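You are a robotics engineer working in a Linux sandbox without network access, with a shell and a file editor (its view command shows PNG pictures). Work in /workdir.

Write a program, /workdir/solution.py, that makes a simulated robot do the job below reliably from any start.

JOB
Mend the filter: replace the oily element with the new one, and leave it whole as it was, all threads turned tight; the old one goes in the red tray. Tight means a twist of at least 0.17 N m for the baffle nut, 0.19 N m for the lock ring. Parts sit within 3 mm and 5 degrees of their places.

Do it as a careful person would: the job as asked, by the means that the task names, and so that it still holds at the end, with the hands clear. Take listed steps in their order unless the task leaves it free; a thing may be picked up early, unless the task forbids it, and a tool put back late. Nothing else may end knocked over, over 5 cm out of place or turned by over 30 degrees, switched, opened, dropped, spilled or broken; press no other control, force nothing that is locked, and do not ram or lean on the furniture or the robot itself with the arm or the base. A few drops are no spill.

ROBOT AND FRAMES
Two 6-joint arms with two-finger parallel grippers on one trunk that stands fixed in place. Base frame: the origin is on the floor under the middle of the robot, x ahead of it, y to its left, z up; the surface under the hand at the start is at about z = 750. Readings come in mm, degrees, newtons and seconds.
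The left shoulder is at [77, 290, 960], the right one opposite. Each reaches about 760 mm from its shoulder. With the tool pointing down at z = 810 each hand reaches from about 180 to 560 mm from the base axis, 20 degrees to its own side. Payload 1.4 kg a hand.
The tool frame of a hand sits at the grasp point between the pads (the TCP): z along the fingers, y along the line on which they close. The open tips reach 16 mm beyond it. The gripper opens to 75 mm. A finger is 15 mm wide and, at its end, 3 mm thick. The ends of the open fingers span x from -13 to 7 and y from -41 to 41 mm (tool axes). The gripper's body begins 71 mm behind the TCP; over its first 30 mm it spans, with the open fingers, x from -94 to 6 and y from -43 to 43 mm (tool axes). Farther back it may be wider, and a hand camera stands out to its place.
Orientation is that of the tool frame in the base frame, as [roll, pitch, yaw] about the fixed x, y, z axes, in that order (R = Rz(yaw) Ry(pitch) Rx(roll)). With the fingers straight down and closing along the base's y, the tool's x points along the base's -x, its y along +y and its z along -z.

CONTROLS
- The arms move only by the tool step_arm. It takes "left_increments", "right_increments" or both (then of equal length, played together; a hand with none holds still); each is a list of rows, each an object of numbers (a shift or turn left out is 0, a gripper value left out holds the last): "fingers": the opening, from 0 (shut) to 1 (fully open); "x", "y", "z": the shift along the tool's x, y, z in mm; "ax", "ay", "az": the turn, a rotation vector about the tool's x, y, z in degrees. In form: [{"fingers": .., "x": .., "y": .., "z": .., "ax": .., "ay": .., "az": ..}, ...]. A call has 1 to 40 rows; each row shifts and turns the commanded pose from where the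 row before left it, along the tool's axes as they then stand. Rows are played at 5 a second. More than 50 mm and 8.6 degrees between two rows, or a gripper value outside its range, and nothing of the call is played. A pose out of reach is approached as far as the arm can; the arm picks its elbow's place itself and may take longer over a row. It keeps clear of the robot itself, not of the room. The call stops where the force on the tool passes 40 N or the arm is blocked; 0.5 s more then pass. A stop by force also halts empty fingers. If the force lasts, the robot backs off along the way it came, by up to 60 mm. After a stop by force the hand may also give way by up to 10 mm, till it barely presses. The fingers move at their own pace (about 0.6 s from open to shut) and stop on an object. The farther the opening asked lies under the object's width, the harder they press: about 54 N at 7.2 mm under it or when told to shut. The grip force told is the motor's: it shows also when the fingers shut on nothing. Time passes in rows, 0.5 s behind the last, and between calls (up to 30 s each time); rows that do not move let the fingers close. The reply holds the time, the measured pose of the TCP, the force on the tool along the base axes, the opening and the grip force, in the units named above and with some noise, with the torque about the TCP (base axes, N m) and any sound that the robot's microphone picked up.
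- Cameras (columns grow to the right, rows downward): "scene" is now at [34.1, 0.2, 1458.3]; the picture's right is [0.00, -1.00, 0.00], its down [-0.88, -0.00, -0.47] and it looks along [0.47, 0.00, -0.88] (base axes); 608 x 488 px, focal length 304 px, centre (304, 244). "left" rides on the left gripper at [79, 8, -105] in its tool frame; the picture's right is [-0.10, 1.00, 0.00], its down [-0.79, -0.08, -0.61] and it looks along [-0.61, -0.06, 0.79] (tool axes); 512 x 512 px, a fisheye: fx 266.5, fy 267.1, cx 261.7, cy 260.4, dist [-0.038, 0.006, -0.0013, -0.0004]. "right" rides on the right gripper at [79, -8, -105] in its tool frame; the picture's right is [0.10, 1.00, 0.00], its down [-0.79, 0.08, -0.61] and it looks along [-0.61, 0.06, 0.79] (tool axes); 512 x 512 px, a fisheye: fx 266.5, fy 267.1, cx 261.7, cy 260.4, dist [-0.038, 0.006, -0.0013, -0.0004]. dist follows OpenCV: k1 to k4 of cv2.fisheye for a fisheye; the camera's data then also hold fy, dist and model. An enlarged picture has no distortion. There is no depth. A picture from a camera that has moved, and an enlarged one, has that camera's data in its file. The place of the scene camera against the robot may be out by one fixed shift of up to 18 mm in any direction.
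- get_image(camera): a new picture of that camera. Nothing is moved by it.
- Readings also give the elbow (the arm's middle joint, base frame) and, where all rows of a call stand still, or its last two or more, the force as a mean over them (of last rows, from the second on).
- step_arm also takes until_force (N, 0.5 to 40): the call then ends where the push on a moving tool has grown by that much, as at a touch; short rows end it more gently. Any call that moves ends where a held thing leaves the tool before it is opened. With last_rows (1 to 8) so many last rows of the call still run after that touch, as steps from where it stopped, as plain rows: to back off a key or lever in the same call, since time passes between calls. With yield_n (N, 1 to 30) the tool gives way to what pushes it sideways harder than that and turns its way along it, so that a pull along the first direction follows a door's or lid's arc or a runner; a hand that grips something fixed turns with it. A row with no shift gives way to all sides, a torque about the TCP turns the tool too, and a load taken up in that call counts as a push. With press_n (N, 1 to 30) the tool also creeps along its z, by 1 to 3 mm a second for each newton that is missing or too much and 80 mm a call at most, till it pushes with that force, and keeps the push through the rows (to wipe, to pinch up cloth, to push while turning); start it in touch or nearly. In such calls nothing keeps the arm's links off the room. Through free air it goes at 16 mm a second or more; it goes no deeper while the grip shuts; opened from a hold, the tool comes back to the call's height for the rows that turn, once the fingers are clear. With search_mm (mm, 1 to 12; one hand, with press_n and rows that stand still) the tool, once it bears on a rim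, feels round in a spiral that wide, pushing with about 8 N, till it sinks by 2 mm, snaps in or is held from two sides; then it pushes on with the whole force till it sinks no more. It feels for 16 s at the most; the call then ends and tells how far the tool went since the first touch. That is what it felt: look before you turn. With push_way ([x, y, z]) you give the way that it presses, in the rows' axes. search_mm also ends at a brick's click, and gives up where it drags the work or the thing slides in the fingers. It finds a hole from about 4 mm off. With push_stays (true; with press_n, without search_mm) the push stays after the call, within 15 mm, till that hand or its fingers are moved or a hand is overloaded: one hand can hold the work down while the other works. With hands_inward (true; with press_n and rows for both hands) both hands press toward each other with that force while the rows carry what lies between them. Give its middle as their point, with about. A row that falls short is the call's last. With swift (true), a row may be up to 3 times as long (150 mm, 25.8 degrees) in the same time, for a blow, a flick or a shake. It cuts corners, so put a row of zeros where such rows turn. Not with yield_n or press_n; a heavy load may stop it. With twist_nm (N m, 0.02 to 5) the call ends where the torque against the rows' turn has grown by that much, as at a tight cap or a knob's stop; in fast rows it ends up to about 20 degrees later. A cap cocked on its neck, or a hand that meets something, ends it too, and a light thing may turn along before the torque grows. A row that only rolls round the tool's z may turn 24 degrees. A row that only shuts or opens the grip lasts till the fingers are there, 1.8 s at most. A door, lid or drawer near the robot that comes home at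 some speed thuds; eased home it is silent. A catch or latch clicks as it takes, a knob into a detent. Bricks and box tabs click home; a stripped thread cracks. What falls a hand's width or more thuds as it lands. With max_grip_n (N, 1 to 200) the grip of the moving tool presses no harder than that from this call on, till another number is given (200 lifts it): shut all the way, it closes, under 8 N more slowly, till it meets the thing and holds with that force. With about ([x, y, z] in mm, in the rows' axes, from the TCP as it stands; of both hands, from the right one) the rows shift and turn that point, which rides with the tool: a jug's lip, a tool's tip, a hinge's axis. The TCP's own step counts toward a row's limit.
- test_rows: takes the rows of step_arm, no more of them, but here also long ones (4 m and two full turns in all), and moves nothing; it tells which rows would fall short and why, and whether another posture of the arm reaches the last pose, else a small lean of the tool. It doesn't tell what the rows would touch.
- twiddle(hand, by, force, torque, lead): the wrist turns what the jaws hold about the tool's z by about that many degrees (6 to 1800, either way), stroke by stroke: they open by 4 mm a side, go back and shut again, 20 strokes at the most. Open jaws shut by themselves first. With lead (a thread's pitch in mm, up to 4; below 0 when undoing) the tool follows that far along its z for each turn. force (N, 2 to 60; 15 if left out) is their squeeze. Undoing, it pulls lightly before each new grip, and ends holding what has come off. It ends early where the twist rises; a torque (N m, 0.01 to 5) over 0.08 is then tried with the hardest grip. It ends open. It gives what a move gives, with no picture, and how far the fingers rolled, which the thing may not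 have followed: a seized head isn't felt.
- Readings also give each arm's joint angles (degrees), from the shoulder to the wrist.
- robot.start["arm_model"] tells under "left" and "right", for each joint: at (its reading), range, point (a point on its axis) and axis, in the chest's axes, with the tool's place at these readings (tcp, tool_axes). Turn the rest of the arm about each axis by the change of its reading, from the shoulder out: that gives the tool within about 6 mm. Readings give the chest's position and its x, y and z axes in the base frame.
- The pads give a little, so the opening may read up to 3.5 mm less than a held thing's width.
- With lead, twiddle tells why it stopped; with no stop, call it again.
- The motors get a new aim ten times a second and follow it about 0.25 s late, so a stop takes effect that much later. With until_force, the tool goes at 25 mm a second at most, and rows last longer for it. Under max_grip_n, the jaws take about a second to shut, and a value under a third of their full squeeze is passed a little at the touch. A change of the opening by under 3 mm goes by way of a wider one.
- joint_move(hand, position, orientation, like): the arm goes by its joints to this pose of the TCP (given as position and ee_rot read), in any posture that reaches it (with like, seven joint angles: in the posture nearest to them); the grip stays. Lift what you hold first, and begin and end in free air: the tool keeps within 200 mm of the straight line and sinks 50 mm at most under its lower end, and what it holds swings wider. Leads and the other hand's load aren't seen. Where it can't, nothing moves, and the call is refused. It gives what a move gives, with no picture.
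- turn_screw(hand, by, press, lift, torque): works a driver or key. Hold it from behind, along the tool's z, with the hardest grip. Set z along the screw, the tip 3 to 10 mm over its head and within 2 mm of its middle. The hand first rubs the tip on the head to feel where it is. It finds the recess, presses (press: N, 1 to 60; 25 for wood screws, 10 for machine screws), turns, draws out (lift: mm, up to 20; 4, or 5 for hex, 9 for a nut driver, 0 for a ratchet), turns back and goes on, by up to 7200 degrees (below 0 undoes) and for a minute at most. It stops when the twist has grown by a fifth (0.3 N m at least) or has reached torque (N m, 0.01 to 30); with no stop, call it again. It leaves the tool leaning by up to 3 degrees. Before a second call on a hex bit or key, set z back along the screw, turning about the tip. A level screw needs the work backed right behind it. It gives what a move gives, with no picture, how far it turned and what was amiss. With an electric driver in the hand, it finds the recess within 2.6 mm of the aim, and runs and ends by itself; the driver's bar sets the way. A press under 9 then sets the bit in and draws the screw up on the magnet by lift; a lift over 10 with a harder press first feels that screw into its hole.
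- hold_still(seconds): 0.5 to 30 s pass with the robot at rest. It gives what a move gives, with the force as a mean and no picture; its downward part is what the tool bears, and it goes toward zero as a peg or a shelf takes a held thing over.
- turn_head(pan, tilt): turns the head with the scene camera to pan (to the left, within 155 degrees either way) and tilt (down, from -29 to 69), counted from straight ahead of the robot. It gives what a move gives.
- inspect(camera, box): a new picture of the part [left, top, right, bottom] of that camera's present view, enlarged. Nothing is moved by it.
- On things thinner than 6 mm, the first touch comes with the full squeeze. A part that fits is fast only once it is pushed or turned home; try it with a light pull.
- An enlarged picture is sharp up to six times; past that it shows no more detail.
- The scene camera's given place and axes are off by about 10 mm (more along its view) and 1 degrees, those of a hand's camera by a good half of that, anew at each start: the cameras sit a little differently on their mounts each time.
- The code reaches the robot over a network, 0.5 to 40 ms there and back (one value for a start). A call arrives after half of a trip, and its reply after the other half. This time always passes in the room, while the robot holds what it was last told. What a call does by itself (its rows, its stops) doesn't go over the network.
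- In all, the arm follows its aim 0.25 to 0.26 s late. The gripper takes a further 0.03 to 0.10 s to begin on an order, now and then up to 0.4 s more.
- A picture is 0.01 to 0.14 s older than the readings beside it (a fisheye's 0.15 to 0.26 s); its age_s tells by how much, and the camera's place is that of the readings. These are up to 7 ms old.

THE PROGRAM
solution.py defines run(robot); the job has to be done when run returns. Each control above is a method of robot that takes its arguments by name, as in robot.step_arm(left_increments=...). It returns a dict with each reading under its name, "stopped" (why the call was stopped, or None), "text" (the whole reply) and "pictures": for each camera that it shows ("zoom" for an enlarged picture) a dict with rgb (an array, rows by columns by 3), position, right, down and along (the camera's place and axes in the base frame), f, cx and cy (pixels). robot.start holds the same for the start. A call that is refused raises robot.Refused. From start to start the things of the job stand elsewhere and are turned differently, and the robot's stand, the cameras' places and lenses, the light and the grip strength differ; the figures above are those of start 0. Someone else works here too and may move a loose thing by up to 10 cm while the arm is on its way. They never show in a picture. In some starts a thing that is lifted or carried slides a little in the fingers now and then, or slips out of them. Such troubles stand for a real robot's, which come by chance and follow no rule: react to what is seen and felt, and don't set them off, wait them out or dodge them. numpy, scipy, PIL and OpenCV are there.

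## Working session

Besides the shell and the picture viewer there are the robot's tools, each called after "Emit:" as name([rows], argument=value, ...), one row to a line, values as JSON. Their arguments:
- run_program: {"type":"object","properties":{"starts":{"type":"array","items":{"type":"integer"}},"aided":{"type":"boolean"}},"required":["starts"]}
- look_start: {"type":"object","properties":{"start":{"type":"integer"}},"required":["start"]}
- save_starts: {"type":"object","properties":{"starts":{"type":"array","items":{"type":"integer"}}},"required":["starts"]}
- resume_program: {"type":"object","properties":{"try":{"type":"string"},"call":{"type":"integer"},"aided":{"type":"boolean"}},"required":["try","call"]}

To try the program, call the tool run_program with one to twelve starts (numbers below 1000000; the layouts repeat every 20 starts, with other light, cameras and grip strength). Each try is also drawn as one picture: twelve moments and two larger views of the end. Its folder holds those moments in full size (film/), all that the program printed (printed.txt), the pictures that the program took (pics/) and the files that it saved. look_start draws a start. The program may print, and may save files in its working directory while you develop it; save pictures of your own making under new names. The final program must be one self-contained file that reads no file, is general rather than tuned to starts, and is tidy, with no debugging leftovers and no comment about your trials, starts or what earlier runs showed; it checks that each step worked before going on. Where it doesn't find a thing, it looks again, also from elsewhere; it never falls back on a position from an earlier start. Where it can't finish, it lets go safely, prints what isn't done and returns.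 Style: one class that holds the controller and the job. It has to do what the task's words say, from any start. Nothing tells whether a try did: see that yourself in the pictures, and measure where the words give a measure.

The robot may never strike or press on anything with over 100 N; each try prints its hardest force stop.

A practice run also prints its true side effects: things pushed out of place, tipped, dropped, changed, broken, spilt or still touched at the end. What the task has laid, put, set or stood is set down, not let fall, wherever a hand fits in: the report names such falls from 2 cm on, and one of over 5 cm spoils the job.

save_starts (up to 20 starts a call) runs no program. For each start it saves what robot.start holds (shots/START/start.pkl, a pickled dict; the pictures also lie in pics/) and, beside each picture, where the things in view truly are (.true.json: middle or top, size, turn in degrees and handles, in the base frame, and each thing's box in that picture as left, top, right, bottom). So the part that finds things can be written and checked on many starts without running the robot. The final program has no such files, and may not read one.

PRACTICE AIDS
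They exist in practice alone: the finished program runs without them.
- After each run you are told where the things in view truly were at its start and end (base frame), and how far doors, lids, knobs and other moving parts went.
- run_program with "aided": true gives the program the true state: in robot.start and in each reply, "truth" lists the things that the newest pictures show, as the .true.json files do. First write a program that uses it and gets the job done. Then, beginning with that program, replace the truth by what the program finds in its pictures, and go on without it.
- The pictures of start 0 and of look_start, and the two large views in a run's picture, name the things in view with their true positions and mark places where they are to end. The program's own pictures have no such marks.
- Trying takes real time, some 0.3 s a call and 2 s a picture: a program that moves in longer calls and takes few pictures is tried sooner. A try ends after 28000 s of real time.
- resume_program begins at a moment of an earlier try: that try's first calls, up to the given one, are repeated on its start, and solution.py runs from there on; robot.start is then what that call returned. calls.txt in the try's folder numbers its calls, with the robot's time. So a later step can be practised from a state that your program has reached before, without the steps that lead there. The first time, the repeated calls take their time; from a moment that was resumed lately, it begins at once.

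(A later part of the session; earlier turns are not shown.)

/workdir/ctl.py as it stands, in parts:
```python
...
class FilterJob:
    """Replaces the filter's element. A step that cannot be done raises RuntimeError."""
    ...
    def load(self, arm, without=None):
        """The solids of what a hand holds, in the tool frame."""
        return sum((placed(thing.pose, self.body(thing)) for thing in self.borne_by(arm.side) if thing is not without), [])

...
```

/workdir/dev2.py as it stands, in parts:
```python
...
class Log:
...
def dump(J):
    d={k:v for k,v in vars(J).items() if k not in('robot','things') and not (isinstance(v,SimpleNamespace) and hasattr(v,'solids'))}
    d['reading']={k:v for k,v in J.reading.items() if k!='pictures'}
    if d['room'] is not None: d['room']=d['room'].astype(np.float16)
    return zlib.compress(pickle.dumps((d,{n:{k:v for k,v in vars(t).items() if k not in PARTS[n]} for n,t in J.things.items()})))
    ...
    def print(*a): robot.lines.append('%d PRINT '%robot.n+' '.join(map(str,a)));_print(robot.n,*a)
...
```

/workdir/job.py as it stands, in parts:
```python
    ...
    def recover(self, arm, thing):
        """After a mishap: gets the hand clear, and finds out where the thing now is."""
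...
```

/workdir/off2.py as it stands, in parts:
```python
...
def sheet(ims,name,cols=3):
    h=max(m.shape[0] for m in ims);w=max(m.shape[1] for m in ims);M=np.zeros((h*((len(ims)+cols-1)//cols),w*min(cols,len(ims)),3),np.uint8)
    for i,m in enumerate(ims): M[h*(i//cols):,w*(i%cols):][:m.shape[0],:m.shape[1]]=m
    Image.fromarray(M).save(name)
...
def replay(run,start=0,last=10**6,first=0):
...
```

```bash
cd /workdir && cat job.py
```

```text
    # ------------------------------------------------------ moving the parts
    def arrive(self, arm, pose, pace):
        """A slow move that ends within about a millimetre of a pose."""
        self.move(arm, pose, pace)
        aim = pose
        for allowed in (1.3, 1.5, 2, 2.5):
            if np.linalg.norm(pose[:3, 3] - self.tool(arm)[:3, 3]) > allowed:
                self.settle(arm, aim)
                aim = frame(np.clip(0.6 * (pose[:3, 3] - self.tool(arm)[:3, 3]), -2, 2)) @ aim

    def hover(self, arm, thing, foot):
        """Brings the hand above a point where a thing stands or is to stand. Returns its heading."""
        heading = self.heading_for(arm, thing, foot, arm.lean)
        if heading is None:
            raise RuntimeError(f'the {arm.side} hand has no room for the {thing.name}')
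        self.travel(arm, grasp_pose(foot + (thing.hold + self.lift_for(thing, foot)) * UP, heading, arm.lean))
        return heading

    def pass_to(self, thing, bearer):
        """Notes that a hand, the filter head, the tray or the board (None) now bears a thing."""
        pose, thing.on = self.where(thing), bearer
        self.is_at(thing, pose)
        if thing is self.bowl:
            self.ring.on = 'head' if bearer == 'head' else 'bowl'
            level = {'head': self.ring.seat + THREAD_LENGTH, None: 0}.get(bearer, self.ring.seat - self.bowl.seat)
            self.ring.pose = frame(level * UP)

    def pick(self, arm, thing):
        """Finds a thing exactly, grasps it and lifts it free."""
        for _ in range(3):
            foot = self.where(thing)[:3, 3]
            heading = self.hover(arm, thing, foot)
            self.open_to(arm, thing.width + SPARE)
            if thing.on == 'head':
                self.move(arm, grasp_pose(foot + (thing.height + 14) * UP, heading, arm.lean), 8)
            if not (self.see_in_filter if thing.on == 'head' else self.see_standing)(arm, thing):
                raise RuntimeError(f'the {thing.name} is not where it was')
            if np.linalg.norm(self.where(thing)[:3, 3] - foot) < 8:
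                break
        foot = self.where(thing)[:3, 3]
        pose = grasp_pose(foot + thing.hold * UP, heading, arm.lean)
        for rise in (0, 1):
            self.arrive(arm, raised(pose, rise), 4)
            if self.grip(arm, thing, CARRYING_SQUEEZE):
                break
            self.note('missed', thing.name, self.gap(arm))
            self.open_to(arm, thing.width + SPARE)
        else:
            raise RuntimeError(f'the fingers missed the {thing.name}')
        self.note('grip', thing.name, inv(pose) @ self.tool(arm), self.gap(arm))
        bearer = thing.on
        self.pass_to(thing, arm.side)
        thing.pose[1, 3] = 0
        self.move(arm, raised(pose, 14), 3)
        if self.tool(arm)[2, 3] < pose[2, 3] + 5:
            self.move(arm, pose, 3)
            self.pass_to(thing, bearer)
            raise RuntimeError(f'the {thing.name} does not come free')
        self.lift(arm, pose[2, 3] + self.lift_for(thing, foot) - self.tool(arm)[2, 3])
        self.see_held(arm, thing)

    def holding_pose(self, arm, thing, foot, heading):
        """The tool's pose that brings the held thing's foot to a point, as nearly upright as the arm allows."""
        for share in (1, 0.5, 0):
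            pose = hand_pose((0, 0, 0), heading, arm.lean)
            pose = frame(turn=share * np.degrees(np.cross((pose @ thing.pose)[:3, 2], UP))) @ pose
            pose = frame(foot - (pose @ thing.pose)[:3, 3]) @ pose
            if all(solve(arm, raised(pose, rise), arm.angles, 2) is not None for rise in (0, self.lift_for(thing, foot))):
                break
        return pose

    def let_go(self, arm, thing, bearer, rise):
        """Takes the hand's push off a thing that is down, opens the fingers and lifts them clear."""
        self.move(arm, raised(self.tool(arm), 1), 2)
        self.pass_to(thing, bearer)
        self.open_to(arm, thing.width + SPARE)
        self.lift(arm, rise)

    def set_down(self, arm, thing, foot, bearer=None):
        """Stands the held thing on a point of the board or the tray, and sees that it stands there."""
        heading = self.hover(arm, thing, foot)
        self.see_held(arm, thing)
        pose = self.holding_pose(arm, thing, foot, heading)
        self.move(arm, raised(pose, 16), 6)
        self.move(arm, raised(pose, -2.5), 2.5)
        self.note('down', thing.name, self.where(thing), self.reading[arm.side + '_contact_force'])
        if self.where(thing)[2, 3] > foot[2] + 7:
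            raise RuntimeError(f'something is in the way of the {thing.name}')
        self.let_go(arm, thing, bearer, self.lift_for(thing, foot))
        self.is_at(thing, frame(foot))
        if not self.see_standing(arm, thing):
            raise RuntimeError(f'the {thing.name} does not stand where it was put')

    def put_in(self, arm, thing):
        """Lowers the held part over the stud onto its place in the filter, and sees that it sits there."""
        level = self.loose_level(thing)
        heading = self.hover(arm, thing, carry(self.head.pose, level * UP))
        snags, ahead = 0, np.zeros(3)

        def pose_at(height, aside=(0, 0, 0)):
            return self.holding_pose(arm, thing, carry(self.head.pose, height * UP) + ahead + aside, heading)

        def height_now():
            return self.where(thing)[2, 3] - BOARD_Z

        def sight():
            self.see_held(arm, thing, self.see_filter(arm, (height_now() + 50) / 2))

        for height in sorted({STUD_TOP + 9, thing.gate + 9}, reverse=True):
            sight()
            self.move(arm, pose_at(height), 3)
        sight()
        while height_now() > level + 2.5:
            aim = max(min(height_now(), thing.gate + 1) - 10, level - 2.5)
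            self.move(arm, pose_at(aim), 2)
            self.note('lower', thing.name, inv(self.head.pose) @ self.where(thing), aim, self.reading[arm.side + '_contact_force'])
            if height_now() > aim + 5:
                snag, snags = height_now(), snags + 1
                if snags > len(PROBES):
                    raise RuntimeError(f'the {thing.name} does not go on')
                rounds = np.arange(1, 25) / 8
                spiral = [(1 + turn) * rot(360 * turn * UP)[:, 0] for turn in rounds] + [np.zeros(3)]
                self.follow(arm, [pose_at(max(snag - 7, level - 3), aside) for aside in spiral])
                if height_now() > max(snag - 3, level + 2.5):
                    ahead = PROBES[snags - 1] * rot(heading * UP)[:, 0]
                    self.move(arm, pose_at(snag + 9), 3)
                    sight()
        self.move(arm, pose_at(level - 2.5), 2)
        self.let_go(arm, thing, 'head', thing.height - thing.hold + 14)
        thing.pose = frame(level * UP)
        if not (self.see_in_filter(arm, thing) and self.has_arrived(thing, self.head)):
            raise RuntimeError(f'the {thing.name} does not sit right')

    def way_up(self, thing):
        """The arm, and its poses from the grasp on, that roll a tipped part farthest toward its foot about its rim."""
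        pose = self.where(thing)
        axis, tilt, hinge = pose[:3, 2], tilt_of(pose), unit(np.cross(pose[:3, 2], UP))
        rim = frame(pose[:3, 3] + thing.radius * np.cross(axis, hinge))
        hold, toward = carry(pose, 0.65 * thing.height * UP) - 5 * UP, np.degrees(np.arctan2(axis[1], axis[0]))
        ways = []
        for arm, side, lean in product(self.arms.values(), (1, -1), range(-MOST_LEAN, MOST_LEAN + 1, 8)):
            grasp = grasp_pose(hold, toward + 90 - 90 * side, lean)
            poses = (rim @ frame(turn=angle * hinge) @ inv(rim) @ grasp for angle in np.arange(0, min(tilt, MOST_LEAN - side * lean) + 1, 4))
            poses = list(takewhile(lambda pose: all(solve(arm, raised(pose, rise), margin=2) is not None for rise in (0, 45)), poses))
            if 4 * len(poses) > max(8, tilt - 40):
                ways.append((len(poses) + 2 * arm.calibrated - abs(lean) / 40, arm, poses))
        for _, arm, poses in sorted(ways, key=lambda way: -way[0]):
            if self.clearance(fingers(min(75, 2 * thing.radius + 20)), [raised(pose, 4) for pose in poses], thing) > 4 and self.reaches(arm, poses):
                return arm, poses, rim @ frame(turn=tilt * hinge) @ inv(rim) @ pose
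        raise RuntimeError(f'no hand can stand the {thing.name} up')

    def stand_up(self, thing):
        """Sets a part that has tipped over on its foot again."""
        arm, poses, _ = self.way_up(thing)
        self.call_in(arm)
        self.travel(arm, raised(poses[0], 45))
        self.open_to(arm, 2 * thing.radius + 20)
        if not self.see_standing(arm, thing):
            raise RuntimeError(f'the {thing.name} is not where it was')
        other, poses, standing = self.way_up(thing)
        if other is arm:
            self.travel(arm, raised(poses[0], 45))
            self.arrive(arm, poses[0], 4)
            self.grip(arm, thing, CARRYING_SQUEEZE)
            self.follow(arm, poses)
            self.open_to(arm, 75)
            self.lift(arm, 45)
            self.is_at(thing, frame(standing[:3, 3]))
            if not self.see_standing(arm, thing):
                raise RuntimeError(f'the {thing.name} does not stand')

    def loose_level(self, thing):
        """The level at which a part rests in the filter before it is screwed down."""
        return thing.seat + (THREAD_LENGTH if thing is self.nut else 0)

    def has_arrived(self, thing, holder):
        if holder is self.head and thing.on == 'head':
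            return abs(thing.pose[2, 3] - self.loose_level(thing)) < 2 and tilt_of(thing.pose) < 5
        return thing.on == (holder and holder.name) and (holder is self.tray or not is_tipped(thing.pose))

    def place_in(self, thing, holder):
        """Where a thing is to stand in the filter head or the tray."""
        return carry(holder.pose, (thing.seat if holder is self.head else TRAY_FLOOR) * UP)

    def plan(self, thing, holder):
        """Arm, lean and the spot on the board to take a thing to; the spot is None if it can go straight to its holder."""
        source = self.where(thing)[:3, 3]
        goal = None if holder is None else self.place_in(thing, holder)
        stance = goal is not None and self.stance(thing, [source, goal])
        if stance:
            return *stance, None
        for spot in islice(self.free_spots(thing), 30 if self.stance(thing, [source]) else 0):
            stance = self.stance(thing, [source, spot])
            if stance and (goal is None or self.stance(thing, [spot, goal])):
                return *stance, spot
        raise RuntimeError(f'no hand can take the {thing.name} where it has to go')

    def bring(self, thing, holder=None):
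        """Takes a thing into the filter head or the tray, or else to a free spot on the board."""
        arm, spot, upset = self.worker, None, False
        for attempt in range(12):
            try:
                if upset:
                    self.recover(arm, thing)
                    if thing.on in self.arms and (spot is not None or attempt % 3 == 2):
                        spot = self.parking(arm, thing, spot)
                    upset = False
                if self.has_arrived(thing, holder):
                    return
                if thing.on in (None, 'tray') and is_tipped(self.where(thing)):
                    self.stand_up(thing)
                    continue
                if thing.on not in self.arms:
                    arm, arm.lean, spot = self.plan(thing, holder)
                    known = arm.calibrated
                    self.call_in(arm)
                    if not known:
                        continue
                    self.pick(arm, thing)
                if spot is None and holder is self.tray:
                    self.find_tray(arm, thing)
                if spot is None and self.heading_for(arm, thing, self.place_in(thing, holder), arm.lean) is None:
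                    spot = self.parking(arm, thing)
                if spot is not None:
                    self.set_down(arm, thing, spot)
                elif holder is self.tray:
                    self.set_down(arm, thing, self.place_in(thing, holder), 'tray')
                else:
                    self.put_in(arm, thing)
            except RuntimeError as trouble:
                print(f'Trying again: {trouble}.')
                upset = True
        raise RuntimeError(f'the {thing.name} could not be brought to its place')

    def parking(self, arm, thing, barred=None):
        """A free spot on which a hand can stand the thing that it holds."""
        if barred is not None:
            self.room = np.minimum(self.room, np.linalg.norm(MAP - barred, axis=-1) - thing.radius)
        for spot in self.free_spots(thing):
            if self.heading_for(arm, thing, spot, arm.lean) is not None:
                return spot
        raise RuntimeError(f'there is no room on the board for the {thing.name}')

    def find_tray(self, arm, thing):
        """Sees from above where the tray stands just now."""
        for _ in range(3):
            floor = self.place_in(thing, self.tray)
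            if self.heading_for(arm, thing, floor, arm.lean) is None:
                return
            self.hover(arm, thing, floor)
            if not self.see_standing(arm, self.tray):
                self.hunt(arm, self.tray)
            elif np.linalg.norm(self.place_in(thing, self.tray) - floor) < 15:
                return
        raise RuntimeError('the tray was not found')

    def back_off(self, arm):
        """Lifts the hand straight up, clear of the filter and the things on the board."""
        pose = self.tool(arm)
        near = np.linalg.norm(pose[:2, 3] - self.head.pose[:2, 3]) < 40
        lowest = min([pose[2, 3] - 16] + [self.where(thing)[2, 3] for thing in self.borne_by(arm.side)])
        self.lift(arm, BOARD_Z + (STUD_TOP + 20 if near else 50) - lowest)

    def recover(self, arm, thing):
        """After a mishap: gets the hand clear, and finds out where the thing now is."""
        self.take_over(arm)
        if thing.on == arm.side and self.gap(arm) > thing.width - 6:
            return self.back_off(arm)
        over_filter = np.linalg.norm(self.where(thing)[:2, 3] - self.head.pose[:2, 3]) < 25
        if thing.on == arm.side:
            self.pass_to(thing, None)
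            thing.pose = frame(np.r_[thing.pose[:2, 3], BOARD_Z])
        self.open_to(arm, 75)
        self.back_off(arm)
        if over_filter:
            self.pass_to(thing, 'head')
            thing.pose = frame(thing.seat * UP)
            if self.see_in_filter(arm, thing):
                return
        elif self.see_standing(arm, thing):
            return
        self.pass_to(thing, None)
        self.hunt(arm, thing)
        if self.under(thing, carry(thing.pose, thing.height / 2 * UP)) is self.tray:
            self.pass_to(thing, 'tray')

    # ------------------------------------------------------------- the threads
    def engage(self, thing):
        """Brings the open fingers to a threaded part. Returns the lean and the range of headings for turning it."""
        arm = self.worker
        self.call_in(arm)
        point = carry(self.head.pose, (thing.seat + thing.hold) * UP)
        middle = bearing(arm, point)

        def reaches(swing, lean, rises=(0, THREAD_LENGTH)):
            return all(solve(arm, grasp_pose(point + rise * UP, middle + swing, lean), margin=3) is not None for rise in rises)

        over = STUD_TOP + 20 - thing.seat - thing.hold
        for lean in LEANS:
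            low, high = (way * max([0] + list(takewhile(lambda swing: reaches(way * swing, lean), range(15, 76, 15)))) for way in (-1, 1))
            if high - low >= 75 and reaches(0, lean, (0, over)):
                self.travel(arm, grasp_pose(point + over * UP, middle, lean))
                self.open_to(arm, thing.width + 18)
                self.see_filter(arm, 60)
                self.move(arm, grasp_pose(self.hold_point(thing), middle, lean), 5)
                return SimpleNamespace(arm=arm, thing=thing, lean=lean, low=middle + low, high=middle + high, middle=middle, heading=middle)
        raise RuntimeError(f'the {thing.name} is out of reach')

    def hold_point(self, thing):
        return carry(self.head.pose, (thing.pose[2, 3] + thing.hold) * UP)

    def swing(self, grasp, heading, gripping=False):
        """Turns the hand about the filter's axis to a heading; if it grips the part, it follows the thread."""
        thing, start, poses = grasp.thing, grasp.heading, []
        count = int(abs(heading - start) / (6 if gripping else 7)) + 1
        for i in range(count):
            if gripping:
                level = thing.pose[2, 3] + thing.pitch * (heading - start) / 360 / count
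                thing.pose = frame(np.clip(level, thing.seat, thing.seat + THREAD_LENGTH) * UP)
            poses.append(grasp_pose(self.hold_point(thing), start + (heading - start) * (i + 1) / count, grasp.lean))
        self.follow(grasp.arm, poses)
        grasp.heading = heading

    def take_hold(self, grasp, heading, squeeze):
        self.swing(grasp, heading)
        if not self.grip(grasp.arm, grasp.thing, squeeze):
            raise RuntimeError(f'the fingers missed the {grasp.thing.name}')

    def spin(self, grasp, turns):
        """Turns a part stroke by stroke, anticlockwise if turns is positive. Screwing on ends where it gets hard."""
        arm, thing, left = grasp.arm, grasp.thing, 360 * abs(turns)
        while left > 0:
            stroke = min(left, grasp.high - grasp.low)
            seated = turns > 0 and thing.pose[2, 3] < thing.seat + 0.6 * thing.pitch
            self.take_hold(grasp, grasp.low if turns > 0 else grasp.high, thing.firm if seated else thing.light)
            self.swing(grasp, grasp.heading + np.sign(turns) * stroke, True)
            left = 0 if turns < 0 and self.twist(arm) > 0.28 else left - stroke
            self.note('stroke', thing.name, self.twist(arm), self.gap(arm))
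            self.open_to(arm, thing.width + 18)

    def level_of(self, grasp):
        """How far a threaded part is seen to stand above its seat."""
        for heading in (grasp.middle, grasp.middle + 30, grasp.middle - 30):
            self.swing(grasp, np.clip(heading, grasp.low, grasp.high))
            if self.see_in_filter(grasp.arm, grasp.thing):
                return grasp.thing.pose[2, 3] - grasp.thing.seat
        raise RuntimeError(f'the {grasp.thing.name} does not show on its thread')

    def pull_tight(self, grasp):
        """Turns a part on in small steps till the wrist feels it tight. Returns the twist reached."""
        arm, most = grasp.arm, 0.0
        for _ in range(5):
            self.take_hold(grasp, grasp.high, grasp.thing.firm)
            while most < TIGHT and grasp.heading > grasp.low + 8:
                self.swing(grasp, grasp.heading - (7 if self.twist(arm) < 0.2 else 2.5), True)
                most = max(most, self.twist(arm))
            self.open_to(arm, grasp.thing.width + 18)
            if most > 0.8 * TIGHT:
                break
        self.note('tight', grasp.thing.name, most, grasp.heading - grasp.high)
        return most

    def unscrew(self, thing):
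        """Turns a part till it is seen to have run off its thread."""
        grasp = self.engage(thing)
        for _ in range(4):
            self.spin(grasp, max(0, thing.seat + THREAD_LENGTH - thing.pose[2, 3]) / thing.pitch + 0.6)
            if self.level_of(grasp) > THREAD_LENGTH - 0.8:
                return self.back_off(grasp.arm)
        raise RuntimeError(f'the {thing.name} does not come off its thread')

    def screw_on(self, thing):
        """Runs a part down its thread and pulls it tight, and sees that it is down on its seat."""
        grasp, level = self.engage(thing), thing.pose[2, 3] - thing.seat
        for _ in range(4):
            self.spin(grasp, min(0, 0.2 - level / thing.pitch))
            twist = self.pull_tight(grasp) if self.level_of(grasp) < 1.5 else 0
            level = self.level_of(grasp)
            if twist > 0.8 * TIGHT and level < 1:
                print(f'The {thing.name} is tight: {twist:.2f} N m at the wrist.')
                return self.back_off(grasp.arm)
            if level >= 1:
                self.spin(grasp, max(0, THREAD_LENGTH - level) / thing.pitch + 0.6)
                level = THREAD_LENGTH
        raise RuntimeError(f'the {thing.name} does not go down tight')

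    # ------------------------------------------------------------------ the job
    def persist(self, task, *things):
        """Does a task that begins with empty hands, and after a mishap begins it anew."""
        for _ in range(2):
            try:
                return task(*things)
            except RuntimeError as trouble:
                print(f'Trying again: {trouble}.')
                if self.worker is not None:
                    self.take_over(self.worker)
                    self.open_to(self.worker, 75)
                    self.back_off(self.worker)
        return task(*things)

    def prepare(self):
        self.survey()
        self.worker = min(self.arms.values(), key=lambda arm: np.linalg.norm(self.head.pose[:3, 3] - carry(arm.chest, arm.points[0])))
        self.call_in(self.worker)
        for thing in (self.tray, self.new):
            if thing.pose is None:
                self.hunt(self.worker, thing)

    def steps(self):
        return [('find the filter, the tray and the new element', lambda: self.persist(self.prepare)),
                ('unscrew the lock ring', lambda: self.persist(self.unscrew, self.ring)),
                ('take off the bowl with its guard and ring', lambda: self.bring(self.bowl)),
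                ('unscrew the baffle nut', lambda: self.persist(self.unscrew, self.nut)),
                ('take off the baffle nut', lambda: self.bring(self.nut)),
                ('take off the baffle', lambda: self.bring(self.baffle)),
                ('put the oily element in the red tray', lambda: self.bring(self.old, self.tray)),
                ('put in the new element', lambda: self.bring(self.new, self.head)),
                ('put the baffle back', lambda: self.bring(self.baffle, self.head)),
                ('put the baffle nut back', lambda: self.bring(self.nut, self.head)),
                ('tighten the baffle nut', lambda: self.persist(self.screw_on, self.nut)),
                ('put back the bowl with its guard and ring', lambda: self.bring(self.bowl, self.head)),
                ('tighten the lock ring', lambda: self.persist(self.screw_on, self.ring))]

    def withdraw(self):
        """Stands down whatever is still held, and takes both hands clear."""
        for arm in self.arms.values():
            for thing in self.borne_by(arm.side):
                with suppress(RuntimeError):
                    self.back_off(arm)
                    self.set_down(arm, thing, self.parking(arm, thing))
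            with suppress(RuntimeError):
                if not self.borne_by(arm.side):
                    self.open_to(arm, 75)
                if self.head.pose is not None:
                    self.back_off(arm)
                self.rest(arm)

    def run(self):
        steps = self.steps()
        try:
            while steps:
                self.note('STEP', steps[0][0])
                steps[0][1]()
                steps.pop(0)
            print('The filter has its new element and is closed tight; the oily one is in the red tray.')
        except Exception as trouble:
            print(f'Stopped: {trouble}. Not done: {"; ".join(words for words, _ in steps)}.')
        self.withdraw()


def run(robot):
    FilterJob(robot).run()
```

```bash
cd /workdir && cat dev2.py mk2.py summ.py nt.sh an33.py; ls runs; ls runs/030_start217
```

```text
# ---- DEV
import pickle,base64,zlib,time
np.set_printoptions(precision=2, suppress=True, linewidth=200)
STATE=None
class Log:
    def __init__(s,robot):
        s._r=robot;s.start=robot.start;s.Refused=robot.Refused;s.log=[('start',{},robot.start,'')];s.n=0;s.T={};s.lines=[];s.states={}
    def __getattr__(s,n):
        f=getattr(s._r,n)
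        def g(**k):
            r=f(**k);s.n+=1
            q=dict(r);q['pictures']={c:dict(p,rgb=cv2.imencode('.png',p['rgb'])[1]) for c,p in r.get('pictures',{}).items()}
            if q['pictures']: s.T={t['name']:t for t in r.get('truth',[])}
            x=extra(r)
            if x and n not in('inspect','get_image'): s.lines.append('%d %s says: %s'%(s.n,n,x[:300]))
            s.log.append((n,k,q,''));return r
        return g
def extra(r):
    return ' | '.join(l for l in r['text'].split('\n') if l and not l.startswith(('left_','right_','chest','head pan','clock','stops so far')) and 'allow a turn' not in l and 'in reach' not in l and 'would fall short' not in l)
def fmt(a):
    if isinstance(a,np.ndarray) and a.shape==(4,4): return '%s%s'%(a[:3,3].round(1),rotvec(a).round(1))
    if isinstance(a,(float,np.floating)): return '%.2f'%a
    return str(a)
def note(J,*a):
    R=J.robot;line='%d %.0fs '%(R.n,J.reading['clock'])+' '.join(fmt(x) for x in a)
    if a[0] in('level','stands','held','about','spot'):
        t=R.T.get({'bowl':'filter bowl','head':'filter head','tray':'scrap tray'}.get(a[1],a[1]));h=R.T.get('filter head')
        if t:
            line+=' TRUE %s tilt %s'%(t['centre'][:2]+[t['foot_top_z'][0]-759],t['tilt'])
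            if h: line+=' rel %s'%(np.array(t['centre'][:2])-h['centre'][:2])
            if a[0]=='held': line+=' est rel %s'%((J.tool(J.arms[J.things[a[1]].on])@J.things[a[1]].pose@a[2])[:3,3]-J.head.pose[:3,3]).round(1)
            elif a[0]!='level' and J.head.pose is not None and a[2] is not None: line+=' est rel %s'%(a[2][:3,3]-J.head.pose[:3,3]).round(1)
    R.lines.append(line)
    if a[0]=='STEP': R.states[R.n]=(a[1],dump(J))
FilterJob.note=note
def dump(J):
    d={k:v for k,v in vars(J).items() if k not in('robot','things') and not (isinstance(v,SimpleNamespace) and hasattr(v,'solids'))}
    d['reading']={k:v for k,v in J.reading.items() if k!='pictures'}
    if d['room'] is not None: d['room']=d['room'].astype(np.float16)
    return zlib.compress(pickle.dumps((d,{n:{k:v for k,v in vars(t).items() if k not in PARTS[n]} for n,t in J.things.items()})))
def undump(b,robot):
    d,T=pickle.loads(zlib.decompress(b));J=FilterJob.__new__(FilterJob);vars(J).update(d);J.robot=robot
    if J.room is not None: J.room=J.room.astype(np.float32)
    J.things={n:SimpleNamespace(**T[n],**PARTS[n]) for n in PARTS};J.head,J.tray,J.ring,J.bowl,J.nut,J.baffle,J.old,J.new=J.things.values();return J
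_print=print
def run(robot):
    global print
    robot=Log(robot)
    def print(*a): robot.lines.append('%d PRINT '%robot.n+' '.join(map(str,a)));_print(robot.n,*a)
    try:
        if STATE:
            J=undump(base64.b64decode(STATE[2]),robot);robot.n=STATE[0]
            S=J.steps();i=[w for w,_ in S].index(STATE[1]);FilterJob.steps=lambda self:S[i:i+STATE[3]]
        else: J=FilterJob(robot)
        J.run()
    except Exception as e:
        import traceback;print('EXC',repr(e),[(f.name,f.lineno) for f in traceback.extract_tb(e.__traceback__)][-6:])
    finally:
        pickle.dump(robot.log,open('log.pkl','wb'));pickle.dump(robot.states,open('states.pkl','wb'));open('notes.txt','w').write('\n'.join(robot.lines)+'\n')
"python3 mk2.py [run_dir call [nsteps]] -> solution.py with dev logging (notes.txt, states.pkl, log.pkl)"
import sys,base64,pickle,zlib
s=''.join(open(f).read() for f in ['vis.py','ctl.py','see.py','job.py','dev2.py'])
if len(sys.argv)>2:
    n=int(sys.argv[2]);w,b=pickle.load(open(sys.argv[1]+'/states.pkl','rb'))[n]
    s+='\nSTATE=(%d,%r,%r,%d)\n'%(n,w,base64.b64encode(b),int(sys.argv[3]) if len(sys.argv)>3 else 99)
compile(s,'solution.py','exec');open('solution.py','w').write(s)
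import sys,glob,re
for d in sorted(glob.glob('runs/%s_*'%sys.argv[1])):
    try: L=open(d+'/notes.txt').read().split('\n')
    except OSError: print(d,'no notes');continue
    q={}
    for l in L:
        m=re.match(r'\d+ \d+s (spot|mount|sight|filter|level|stands|held|about) .*?\] (\d\.\d\d)',l)
        if m: q.setdefault(m[1],[]).append(float(m[2]))
    held=[[float(x) for x in re.findall(r'-?[\d.]+',l.split('[',1)[1].split(' TRUE')[0])][:6] for l in L if 's held ' in l]
    print(d,' '.join('%s %.2f'%(k,min(v)) for k,v in q.items()),'| held dev %.1f mm %.1f deg'%(max([max(map(abs,h[:3])) for h in held]+[0]),max([max(map(abs,h[3:5])) for h in held]+[0])),'| lowers',sum(' lower ' in l for l in L))
    for l in [l for l in L if (' says: ' in l and not l.endswith(' N')) or ' missed ' in l][:6]: print('   ',l[:200])
# nt.sh RUN FROM TO [N]
grep -v -e stroke -e 'stops so far.*N$' runs/$1/notes.txt | awk -v a=$2 -v b=$3 '$1>=a && $1<=b' | cut -c1-190 | head -${4:-30}
exec(open('off2.py').read())
import time
t=time.time();J,o=replay('runs/030_start217',max(k for k in pickle.load(open('runs/030_start217/states.pkl','rb')) if k<99),111)
print(time.time()-t);print('\n'.join(J.robot.lines[-6:]))
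sheet([overlay(x.view,x.pose) for x in o if x.kind=='about'],'v/a.png',2)
print(tilt_of(J.bowl.pose),fmt(J.bowl.pose))
if is_tipped(J.bowl.pose):
    J.admits=lambda *a:True
    t=time.time();a,P,s=J.way_up(J.bowl);print(time.time()-t,a.side,len(P),fmt(P[0]),fmt(P[-1]),fmt(s))
002_start0
003_start0
004_start0
004_start4
005_start0
006_start0
006_start1
006_start10
006_start12
006_start16
006_start18
006_start20
006_start21
006_start27
006_start30
006_start36
006_start7
007_start0
008_start0
009_start0
010_start0
011_start0
012_start0
013_start42
013_start43
013_start45
013_start46
013_start49
013_start51
013_start53
013_start54
013_start55
013_start59
014_start51
015_start0
016_start0
017_start0
018_start0
019_start0
020_start0
021_start0
022_start0
023_start0
024_start0
025_start11
025_start13
025_start15
025_start19
025_start2
025_start9
026_start2
027_start22
027_start31
028_start23
028_start24
028_start25
028_start26
028_start28
028_start29
028_start31
028_start33
028_start34
028_start37
028_start47
028_start50
029_start100
029_start101
029_start102
029_start108
029_start109
029_start111
029_start112
029_start113
029_start115
029_start116
029_start118
029_start119
030_start201
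030_start202
030_start203
030_start204
030_start205
030_start206
030_start207
030_start210
030_start211
030_start214
030_start217
030_start219
calls.txt
film
film.png
log.pkl
notes.txt
pics
printed.txt
solution.py
states.pkl
```

```bash
cd /workdir && cat off2.py; sh nt.sh 030_start217 60 140 60; python3 an33.py; sed -n 90,104p runs/030_start217/calls.txt | cut -c1-200
```

```text
exec(''.join(open('/workdir/'+f).read() for f in ['vis.py','ctl.py','see.py','job.py','dev2.py']))
import sys,glob
from PIL import Image
from lib0 import load,truth
def overlay(view,pose,k=1):
    p,solids,others=view
    M=marks_in(p,pose,solids,others,5);off,cl=find_edges(p,M,2.5);im=cv2.resize(p['rgb'],None,fx=k,fy=k,interpolation=cv2.INTER_CUBIC)
    for u,e,c in zip(M.pixels,off,cl):
        cv2.circle(im,(int((u[0]*k+(k-1)/2)*16),int((u[1]*k+(k-1)/2)*16)),14,(0,255,0) if abs(e)<1.2 and c>.3 else (255,0,0),-1,shift=4)
    return im
def sheet(ims,name,cols=3):
    h=max(m.shape[0] for m in ims);w=max(m.shape[1] for m in ims);M=np.zeros((h*((len(ims)+cols-1)//cols),w*min(cols,len(ims)),3),np.uint8)
    for i,m in enumerate(ims): M[h*(i//cols):,w*(i%cols):][:m.shape[0],:m.shape[1]]=m
    Image.fromarray(M).save(name)
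class Stop(Exception): pass
class Fake:
    "replays a log; raises Stop where the calls differ"
    class Refused(Exception): pass
    def __init__(s,L): s.L=L;s.start=L[0][2];s.n=0;s.T={};s.lines=[];s.states={};s.first=0
    def __getattr__(s,n):
        def g(**k):
            i=s.n-s.first+1
            if i>=len(s.L) or s.L[i][0]!=n or s.n>=s.last: raise Stop(s.n,n)
            s.n+=1;r=s.L[i][2]
            if r['pictures']: s.T={t['name']:t for t in r.get('truth',[])}
            return r
        return g
def replay(run,start=0,last=10**6,first=0):
    "returns job, list of (call, note args, view, fitted pose)"
    R=Fake(load(run));R.last=last;R.first=first;out=[];cur={}
    global refine
    if not hasattr(refine,'raw'):
        raw=refine
        def refine(views,pose,*a,**k):
            r=raw(views,pose,*a,**k);refine.fits.append((views[0],*r));return r
        refine.raw=raw
    refine.fits=[]
    def nt(J,*a):
        note(J,*a)
        if refine.fits and isinstance(a[-1],float):
            f=[x for x in refine.fits if x[2]==a[-1]]
            if f: out.append(SimpleNamespace(n=R.n,kind=a[0],name=a[1],view=f[-1][0],pose=f[-1][1],q=a[-1],T=R.T,line=R.lines[-1],head=J.head.pose))
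        refine.fits=[]
    FilterJob.note=nt
    if start:
        w,b=pickle.load(open(run+'/states.pkl','rb'))[start];J=undump(b,R);R.n=start;S=J.steps();S=S[[x for x,_ in S].index(w):]
    else: J=FilterJob(R);S=J.steps()
    try:
        for w,f in S: f()
    except (Stop,RuntimeError) as e: print('replay ended',repr(e))
    return J,out
86 206s filter left [0.7 0.5 1. ][0.  0.  0.1] 0.77
86 206s level lock ring [ 0.   0.  50.9][-0.3  0.5  0. ] 0.76
87 210s STEP take off the bowl with its guard and ring
92 217s filter left [-1.  -0.5 -0.9][0.  0.  0.1] 0.85
92 217s level bowl [ 0.   0.  54.2][0.1 0.1 0. ] 0.85
94 222s grip bowl [-0.2 -0.1 -0.9][ 0.1 -0.2  0.2] 41.00
98 228s held bowl [0.2 0.4 0.1][0.2 0.6 0. ] 0.78
99 step_arm says: heard: thud | stopped in row 14 (left hand): the held thing left the tool; the commanded pose is now the measured one
100 PRINT Trying again: the left hand fell short (stopped in row 14 (left hand): the held thing left the tool; the commanded pose is now the measured one).
104 235s stands bowl [423.2 212.5 759. ][ 0. -0. -0.] 0.01
107 238s about bowl [471.6 246.3 759.3][-0.  0.  0.] 0.26
110 242s about bowl [455.1 218.3 758.4][-0. -0. -0.] 0.37
117 247s spot bowl [458.2 226.  759. ][-0.  -0.  -1.7] 0.16
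119 247s spot bowl [458.4 226.  759. ][-0.  -0.  -0.6] 0.15
124 253s about bowl [270.7   4.1 759.6][ 0.  0. -0.] 0.14
129 258s about bowl [185.7 200.5 759.1][ 0.1 -0.1 -0. ] 0.17
133 263s about bowl [470.9 252.4 758.8][ 0. -0. -0.] 0.23
136 266s about bowl [456.4 220.7 759.6][0. 0. 0.] 0.24
139 272s about bowl None 0
Trying again: the left hand fell short (stopped in row 14 (left hand): the held thing left the tool; the commanded pose is now the measured one).
replay ended Stop(108, 'step_arm')
10.01422381401062
92 217s level bowl [ 0.   0.  54.2][0.1 0.1 0. ] 0.85
94 222s grip bowl [-0.2 -0.1 -0.9][ 0.1 -0.2  0.2] 41.00
98 228s held bowl [0.2 0.4 0.1][0.2 0.6 0. ] 0.78
104 235s stands bowl [423.2 212.5 759. ][ 0. -0. -0.] 0.01
107 238s about bowl [471.5 246.3 759.4][-0.  0. -0.] 0.26
107 238s about bowl [462.6 239.3 774.6][  47.1   26.  -113. ] 0.73
44.86927067700852 [462.6 239.3 774.6][  47.1   26.  -113. ]
0.42119646072387695 left 12 [447.  213.5 812.7][-81.3 144.3  11.4] [469.5 250.8 802.6][  75.8 -134.6   18.9] [467.  246.7 753.8][   0.     0.  -120.2]
90 215.8 s step_arm
91 216.9 s hold_still
92 216.9 s inspect
93 219.6 s step_arm
94 221.7 s step_arm
95 223.5 s step_arm
96 226.6 s step_arm
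97 227.6 s hold_still
98 227.6 s inspect
99 231.1 s step_arm
100 231.8 s joint_move
101 232.5 s joint_move
102 233.6 s step_arm
103 234.7 s hold_still
104 234.7 s inspect
```

View /workdir/v/a.png

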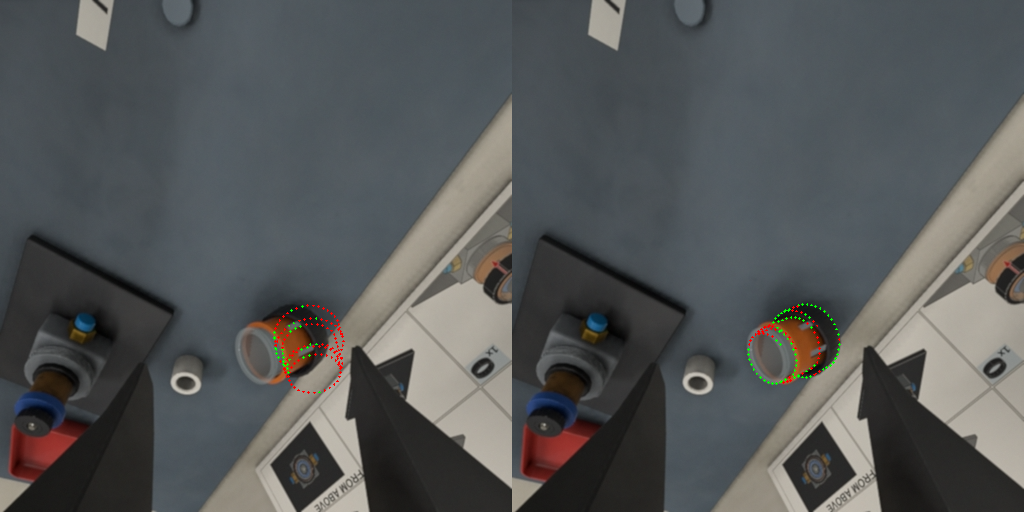

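```bash
cd /workdir && cat > mk3.py <<'EOF'
"python3 mk3.py run_dir stepcall call thing -> solution.py that resumes in recover()"
exec(open('off2.py').read())
run,step,n,name=sys.argv[1],int(sys.argv[2]),int(sys.argv[3]),sys.argv[4]
J,o=replay(run,step,n)
w=pickle.load(open(run+'/states.pkl','rb'))[step][0]
s=''.join(open(f).read() for f in ['vis.py','ctl.py','see.py','job.py','dev2.py'])
s+='\nSTATE=(%d,%r,%r,%d)\n'%(n,w,base64.b64encode(dump(J)),int(sys.argv[5]) if len(sys.argv)>5 else 99)
s+='''
_run=FilterJob.run
def _r(self):
    t=self.things[%r]
    try: self.recover(self.arms[t.on],t)
    except RuntimeError as e: print('recover',e)
    _run(self)
FilterJob.run=_r
'''%name
compile(s,'solution.py','exec');open('solution.py','w').write(s)
EOF
python3 mk3.py runs/030_start217 87 100 bowl 1 && tail -c 400 solution.py
```

```text
Trying again: the left hand fell short (stopped in row 14 (left hand): the held thing left the tool; the commanded pose is now the measured one).
replay ended Stop(100, 'joint_move')
cSbLKMwns27X7cENqd2pPai/16dg3L5SzEuJVntXKvakPOE/KtrXKL7XP/ue+xz//3V+Ef7Dsm7eWf/VYeGTjye+/+PFPbfjIzR9o773nnkjTg19Vtxf+9dD7tf2e/b133fSxN/5waOS5h08+941tkReTv/EXD/3N3w4d/NRz19720vMbrt/5P9qX2nu+fuTHk9V+qd11pGft/wdzIlSL',1)

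_run=FilterJob.run
def _r(self):
    t=self.things['bowl']
    try: self.recover(self.arms[t.on],t)
    except RuntimeError as e: print('recover',e)
    _run(self)
FilterJob.run=_r
```

Emit:
resume_program(try="030_start217", call=100)

```text
start 217: the program ran to its end; ended at 443 s after 83 calls; force stops 0; side effects: none; picture: runs/031_start217/film.png
truly, at the start (base frame, mm): filter head middle [427.0, 54.0, 812.0], turned -52.0 degrees; new element middle [487.0, 139.0, 772.0], turned 12.0 degrees; filter bowl middle [427.0, 54.0, 843.0], turned -52.0 degrees; bowl guard middle [427.0, 54.0, 838.0], turned -52.0 degrees; baffle nut middle [427.0, 54.0, 859.0], turned -52.0 degrees; lock ring middle [427.0, 54.0, 813.0], turned -52.0 degrees; red tray top [551.0, -61.0, 763.0], turned -43.0 degrees; filter kit board middle [423.0, 126.0, 757.0], turned -43.0 degrees; scrap tray middle [551.0, -61.0, 771.0], turned -43.0 degrees; air filter leaflet middle [598.0, 363.0, 883.0], turned -45.0 degrees
truly, at the end (base frame, mm): filter head middle [427.0, 54.0, 812.0], turned -52.0 degrees; new element middle [487.0, 139.0, 772.0], turned 13.0 degrees; baffle middle [427.0, 54.0, 849.0], turned -52.0 degrees; filter bowl middle [490.0, 263.0, 789.0], turned -38.0 degrees; bowl guard middle [490.0, 263.0, 785.0], turned -38.0 degrees; baffle nut middle [427.0, 54.0, 859.0], turned -52.0 degrees; lock ring middle [488.0, 260.0, 769.0], turned 119.0 degrees; oily element middle [427.0, 54.0, 832.0], turned -52.0 degrees; red tray top [551.0, -61.0, 763.0], turned -43.0 degrees; air filter leaflet middle [621.0, 392.0, 883.0], turned -44.0 degrees; filter kit board middle [423.0, 126.0, 757.0], turned -43.0 degrees
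truly, parts that move: batch press air lever turns from 90 (shut) to 0 (open) degrees: 0 at the start, 0 to 0 on the way, 0 at the end
111 Trying again: the bowl is not where it was.
130 Trying again: the bowl does not stand.
179 Stopped: the bowl was not found. Not done: take off the bowl with its guard and ring.
```

```bash
cd /workdir && sh nt.sh 031_start217 100 190 60; ls runs/031_start217/pics runs/031_start217/film
```

```text
104 235s stands bowl [422.1 214.  758.9][-0. -0. -0.] 0.03
107 238s about bowl [471.3 246.  759.6][ 0.  0. -0.] 0.27
107 238s about bowl [462.4 239.3 775. ][  47.1   26.1 -112.9] 0.74
107 238s STEP take off the bowl with its guard and ring
111 252s stands bowl [458.5 240.5 780.9][  47.2   29.2 -111.6] 0.49
111 PRINT Trying again: the bowl is not where it was.
115 255s stands bowl [458.8 240.1 781.3][  47.4   28.7 -111.8] 0.49
118 259s about bowl [473.7 242.6 759.3][ 0. -0.  0.] 0.25
118 259s about bowl [462.2 240.  777. ][  47.2   26.9 -112.8] 0.69
122 273s stands bowl [456.6 235.3 786. ][  48.5   27.5 -112.4] 0.72
126 step_arm says: the left forearm leant on something, up to 5 N
130 288s stands bowl [472.7 249.3 765.6][ 0.3 -0.4  0. ] 0.34
130 PRINT Trying again: the bowl does not stand.
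134 291s stands bowl [472.7 249.4 764.7][ 0.2 -0.5  0. ] 0.34
137 296s about bowl [476.2 251.7 760.9][-0.1  0.1  0. ] 0.54
137 296s about bowl [472.1 251.4 769.2][-1.6  0.2  0.4] 0.62
140 308s about bowl [475.9 251.2 759. ][ 0.  0. -0.] 0.62
140 308s about bowl [474.2 249.9 762.8][-1.8  1.2  0. ] 0.66
147 319s spot bowl [476.1 249.4 759. ][-0.  -0.   1.1] 0.48
152 326s about bowl [268.7   6.6 759.8][ 0.  0. -0.] 0.17
152 326s about bowl [391.2 115.3 790.5][ 101.6   25.5 -118.9] 0.36
157 338s about bowl [188.1 198.9 759. ][ 0. -0.  0.] 0.17
157 338s about bowl [352.9 407.8 780.7][ 42.6  40.8 -83.4] 0.37
161 352s about bowl [525.7  14.4 758.8][-0.  0. -0.] 0.19
161 352s about bowl [528.5 -96.5 787.8][-62.2  29.3 110.6] 0.29
164 364s about bowl [473.8 250.7 761.2][-0.1  0.   0. ] 0.54
164 364s about bowl [466.5 248.6 772.9][ -2.1  -3.8 -60. ] 0.60
167 375s about bowl [474.9 250.7 760. ][-0.1  0.1  0. ] 0.63
167 375s about bowl [469.4 251.7 768. ][-3. -0.  0.] 0.67
170 390s about bowl [ 430.3 -140.7  759.1][ 0. -0.  0.] 0.20
170 390s about bowl [ 453.2 -145.1  783. ][  61.4   33.6 -108.3] 0.36
173 402s about bowl [531.8 -42.9 759.2][ 0. -0.  0.] 0.23
173 402s about bowl [490.  -59.5 771.5][-17.2  11.3  61.3] 0.34
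176 414s about bowl [478.1 250.9 760. ][-0.   0.2  0. ] 0.45
176 414s about bowl [473.4 246.5 777.3][-3.8  0.6 60.6] 0.57
179 427s about bowl [560.9 -65.8 758.8][-0.  0. -0.] 0.20
179 427s about bowl [559.3 -64.1 767.9][  9.7  39.1 -55.3] 0.30
179 PRINT Stopped: the bowl was not found. Not done: take off the bowl with its guard and ring.
runs/031_start217/film:
00_0s.png
01_31s.png
02_63s.png
03_83s.png
04_106s.png
05_135s.png
06_163s.png
07_214s.png
08_271s.png
09_319s.png
10_389s.png
11_443s.png

runs/031_start217/pics:
130_zoom.json
130_zoom.png
133_zoom.json
133_zoom.png
138_zoom.json
138_zoom.png
142_zoom.json
142_zoom.png
145_zoom.json
145_zoom.png
150_zoom.json
150_zoom.png
159_zoom.json
159_zoom.png
163_zoom.json
163_zoom.png
166_zoom.json
166_zoom.png
170_zoom.json
170_zoom.png
174_scene.json
174_scene.png
175_zoom.json
175_zoom.png
176_scene.json
176_scene.png
177_zoom.json
177_zoom.png
182_zoom.json
182_zoom.png
188_zoom.json
188_zoom.png
192_zoom.json
192_zoom.png
196_zoom.json
196_zoom.png
199_zoom.json
199_zoom.png
203_zoom.json
203_zoom.png
206_zoom.json
206_zoom.png
210_zoom.json
210_zoom.png
213_zoom.json
213_zoom.png
```

View /workdir/runs/031_start217/film.png

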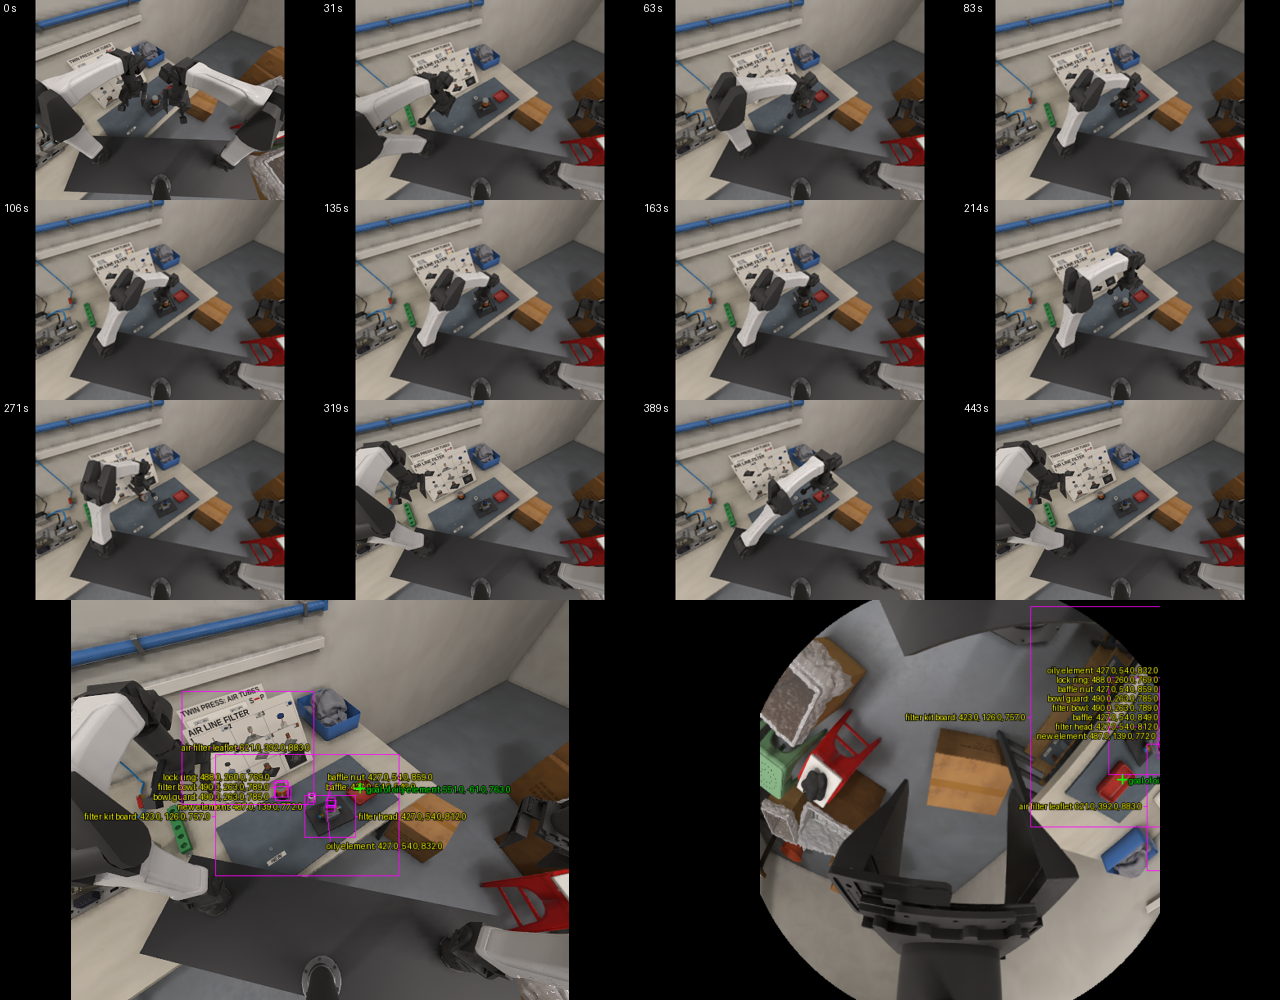

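```bash
cd /workdir && python3 - <<'EOF'
exec(open('off2.py').read())
ims=[np.array(Image.open('runs/031_start217/pics/%s_zoom.png'%n).convert('RGB')) for n in (138,150,159,166,170,199)]
sheet(ims,'v/a.png',3)
EOF
```

```text
(no output)
```

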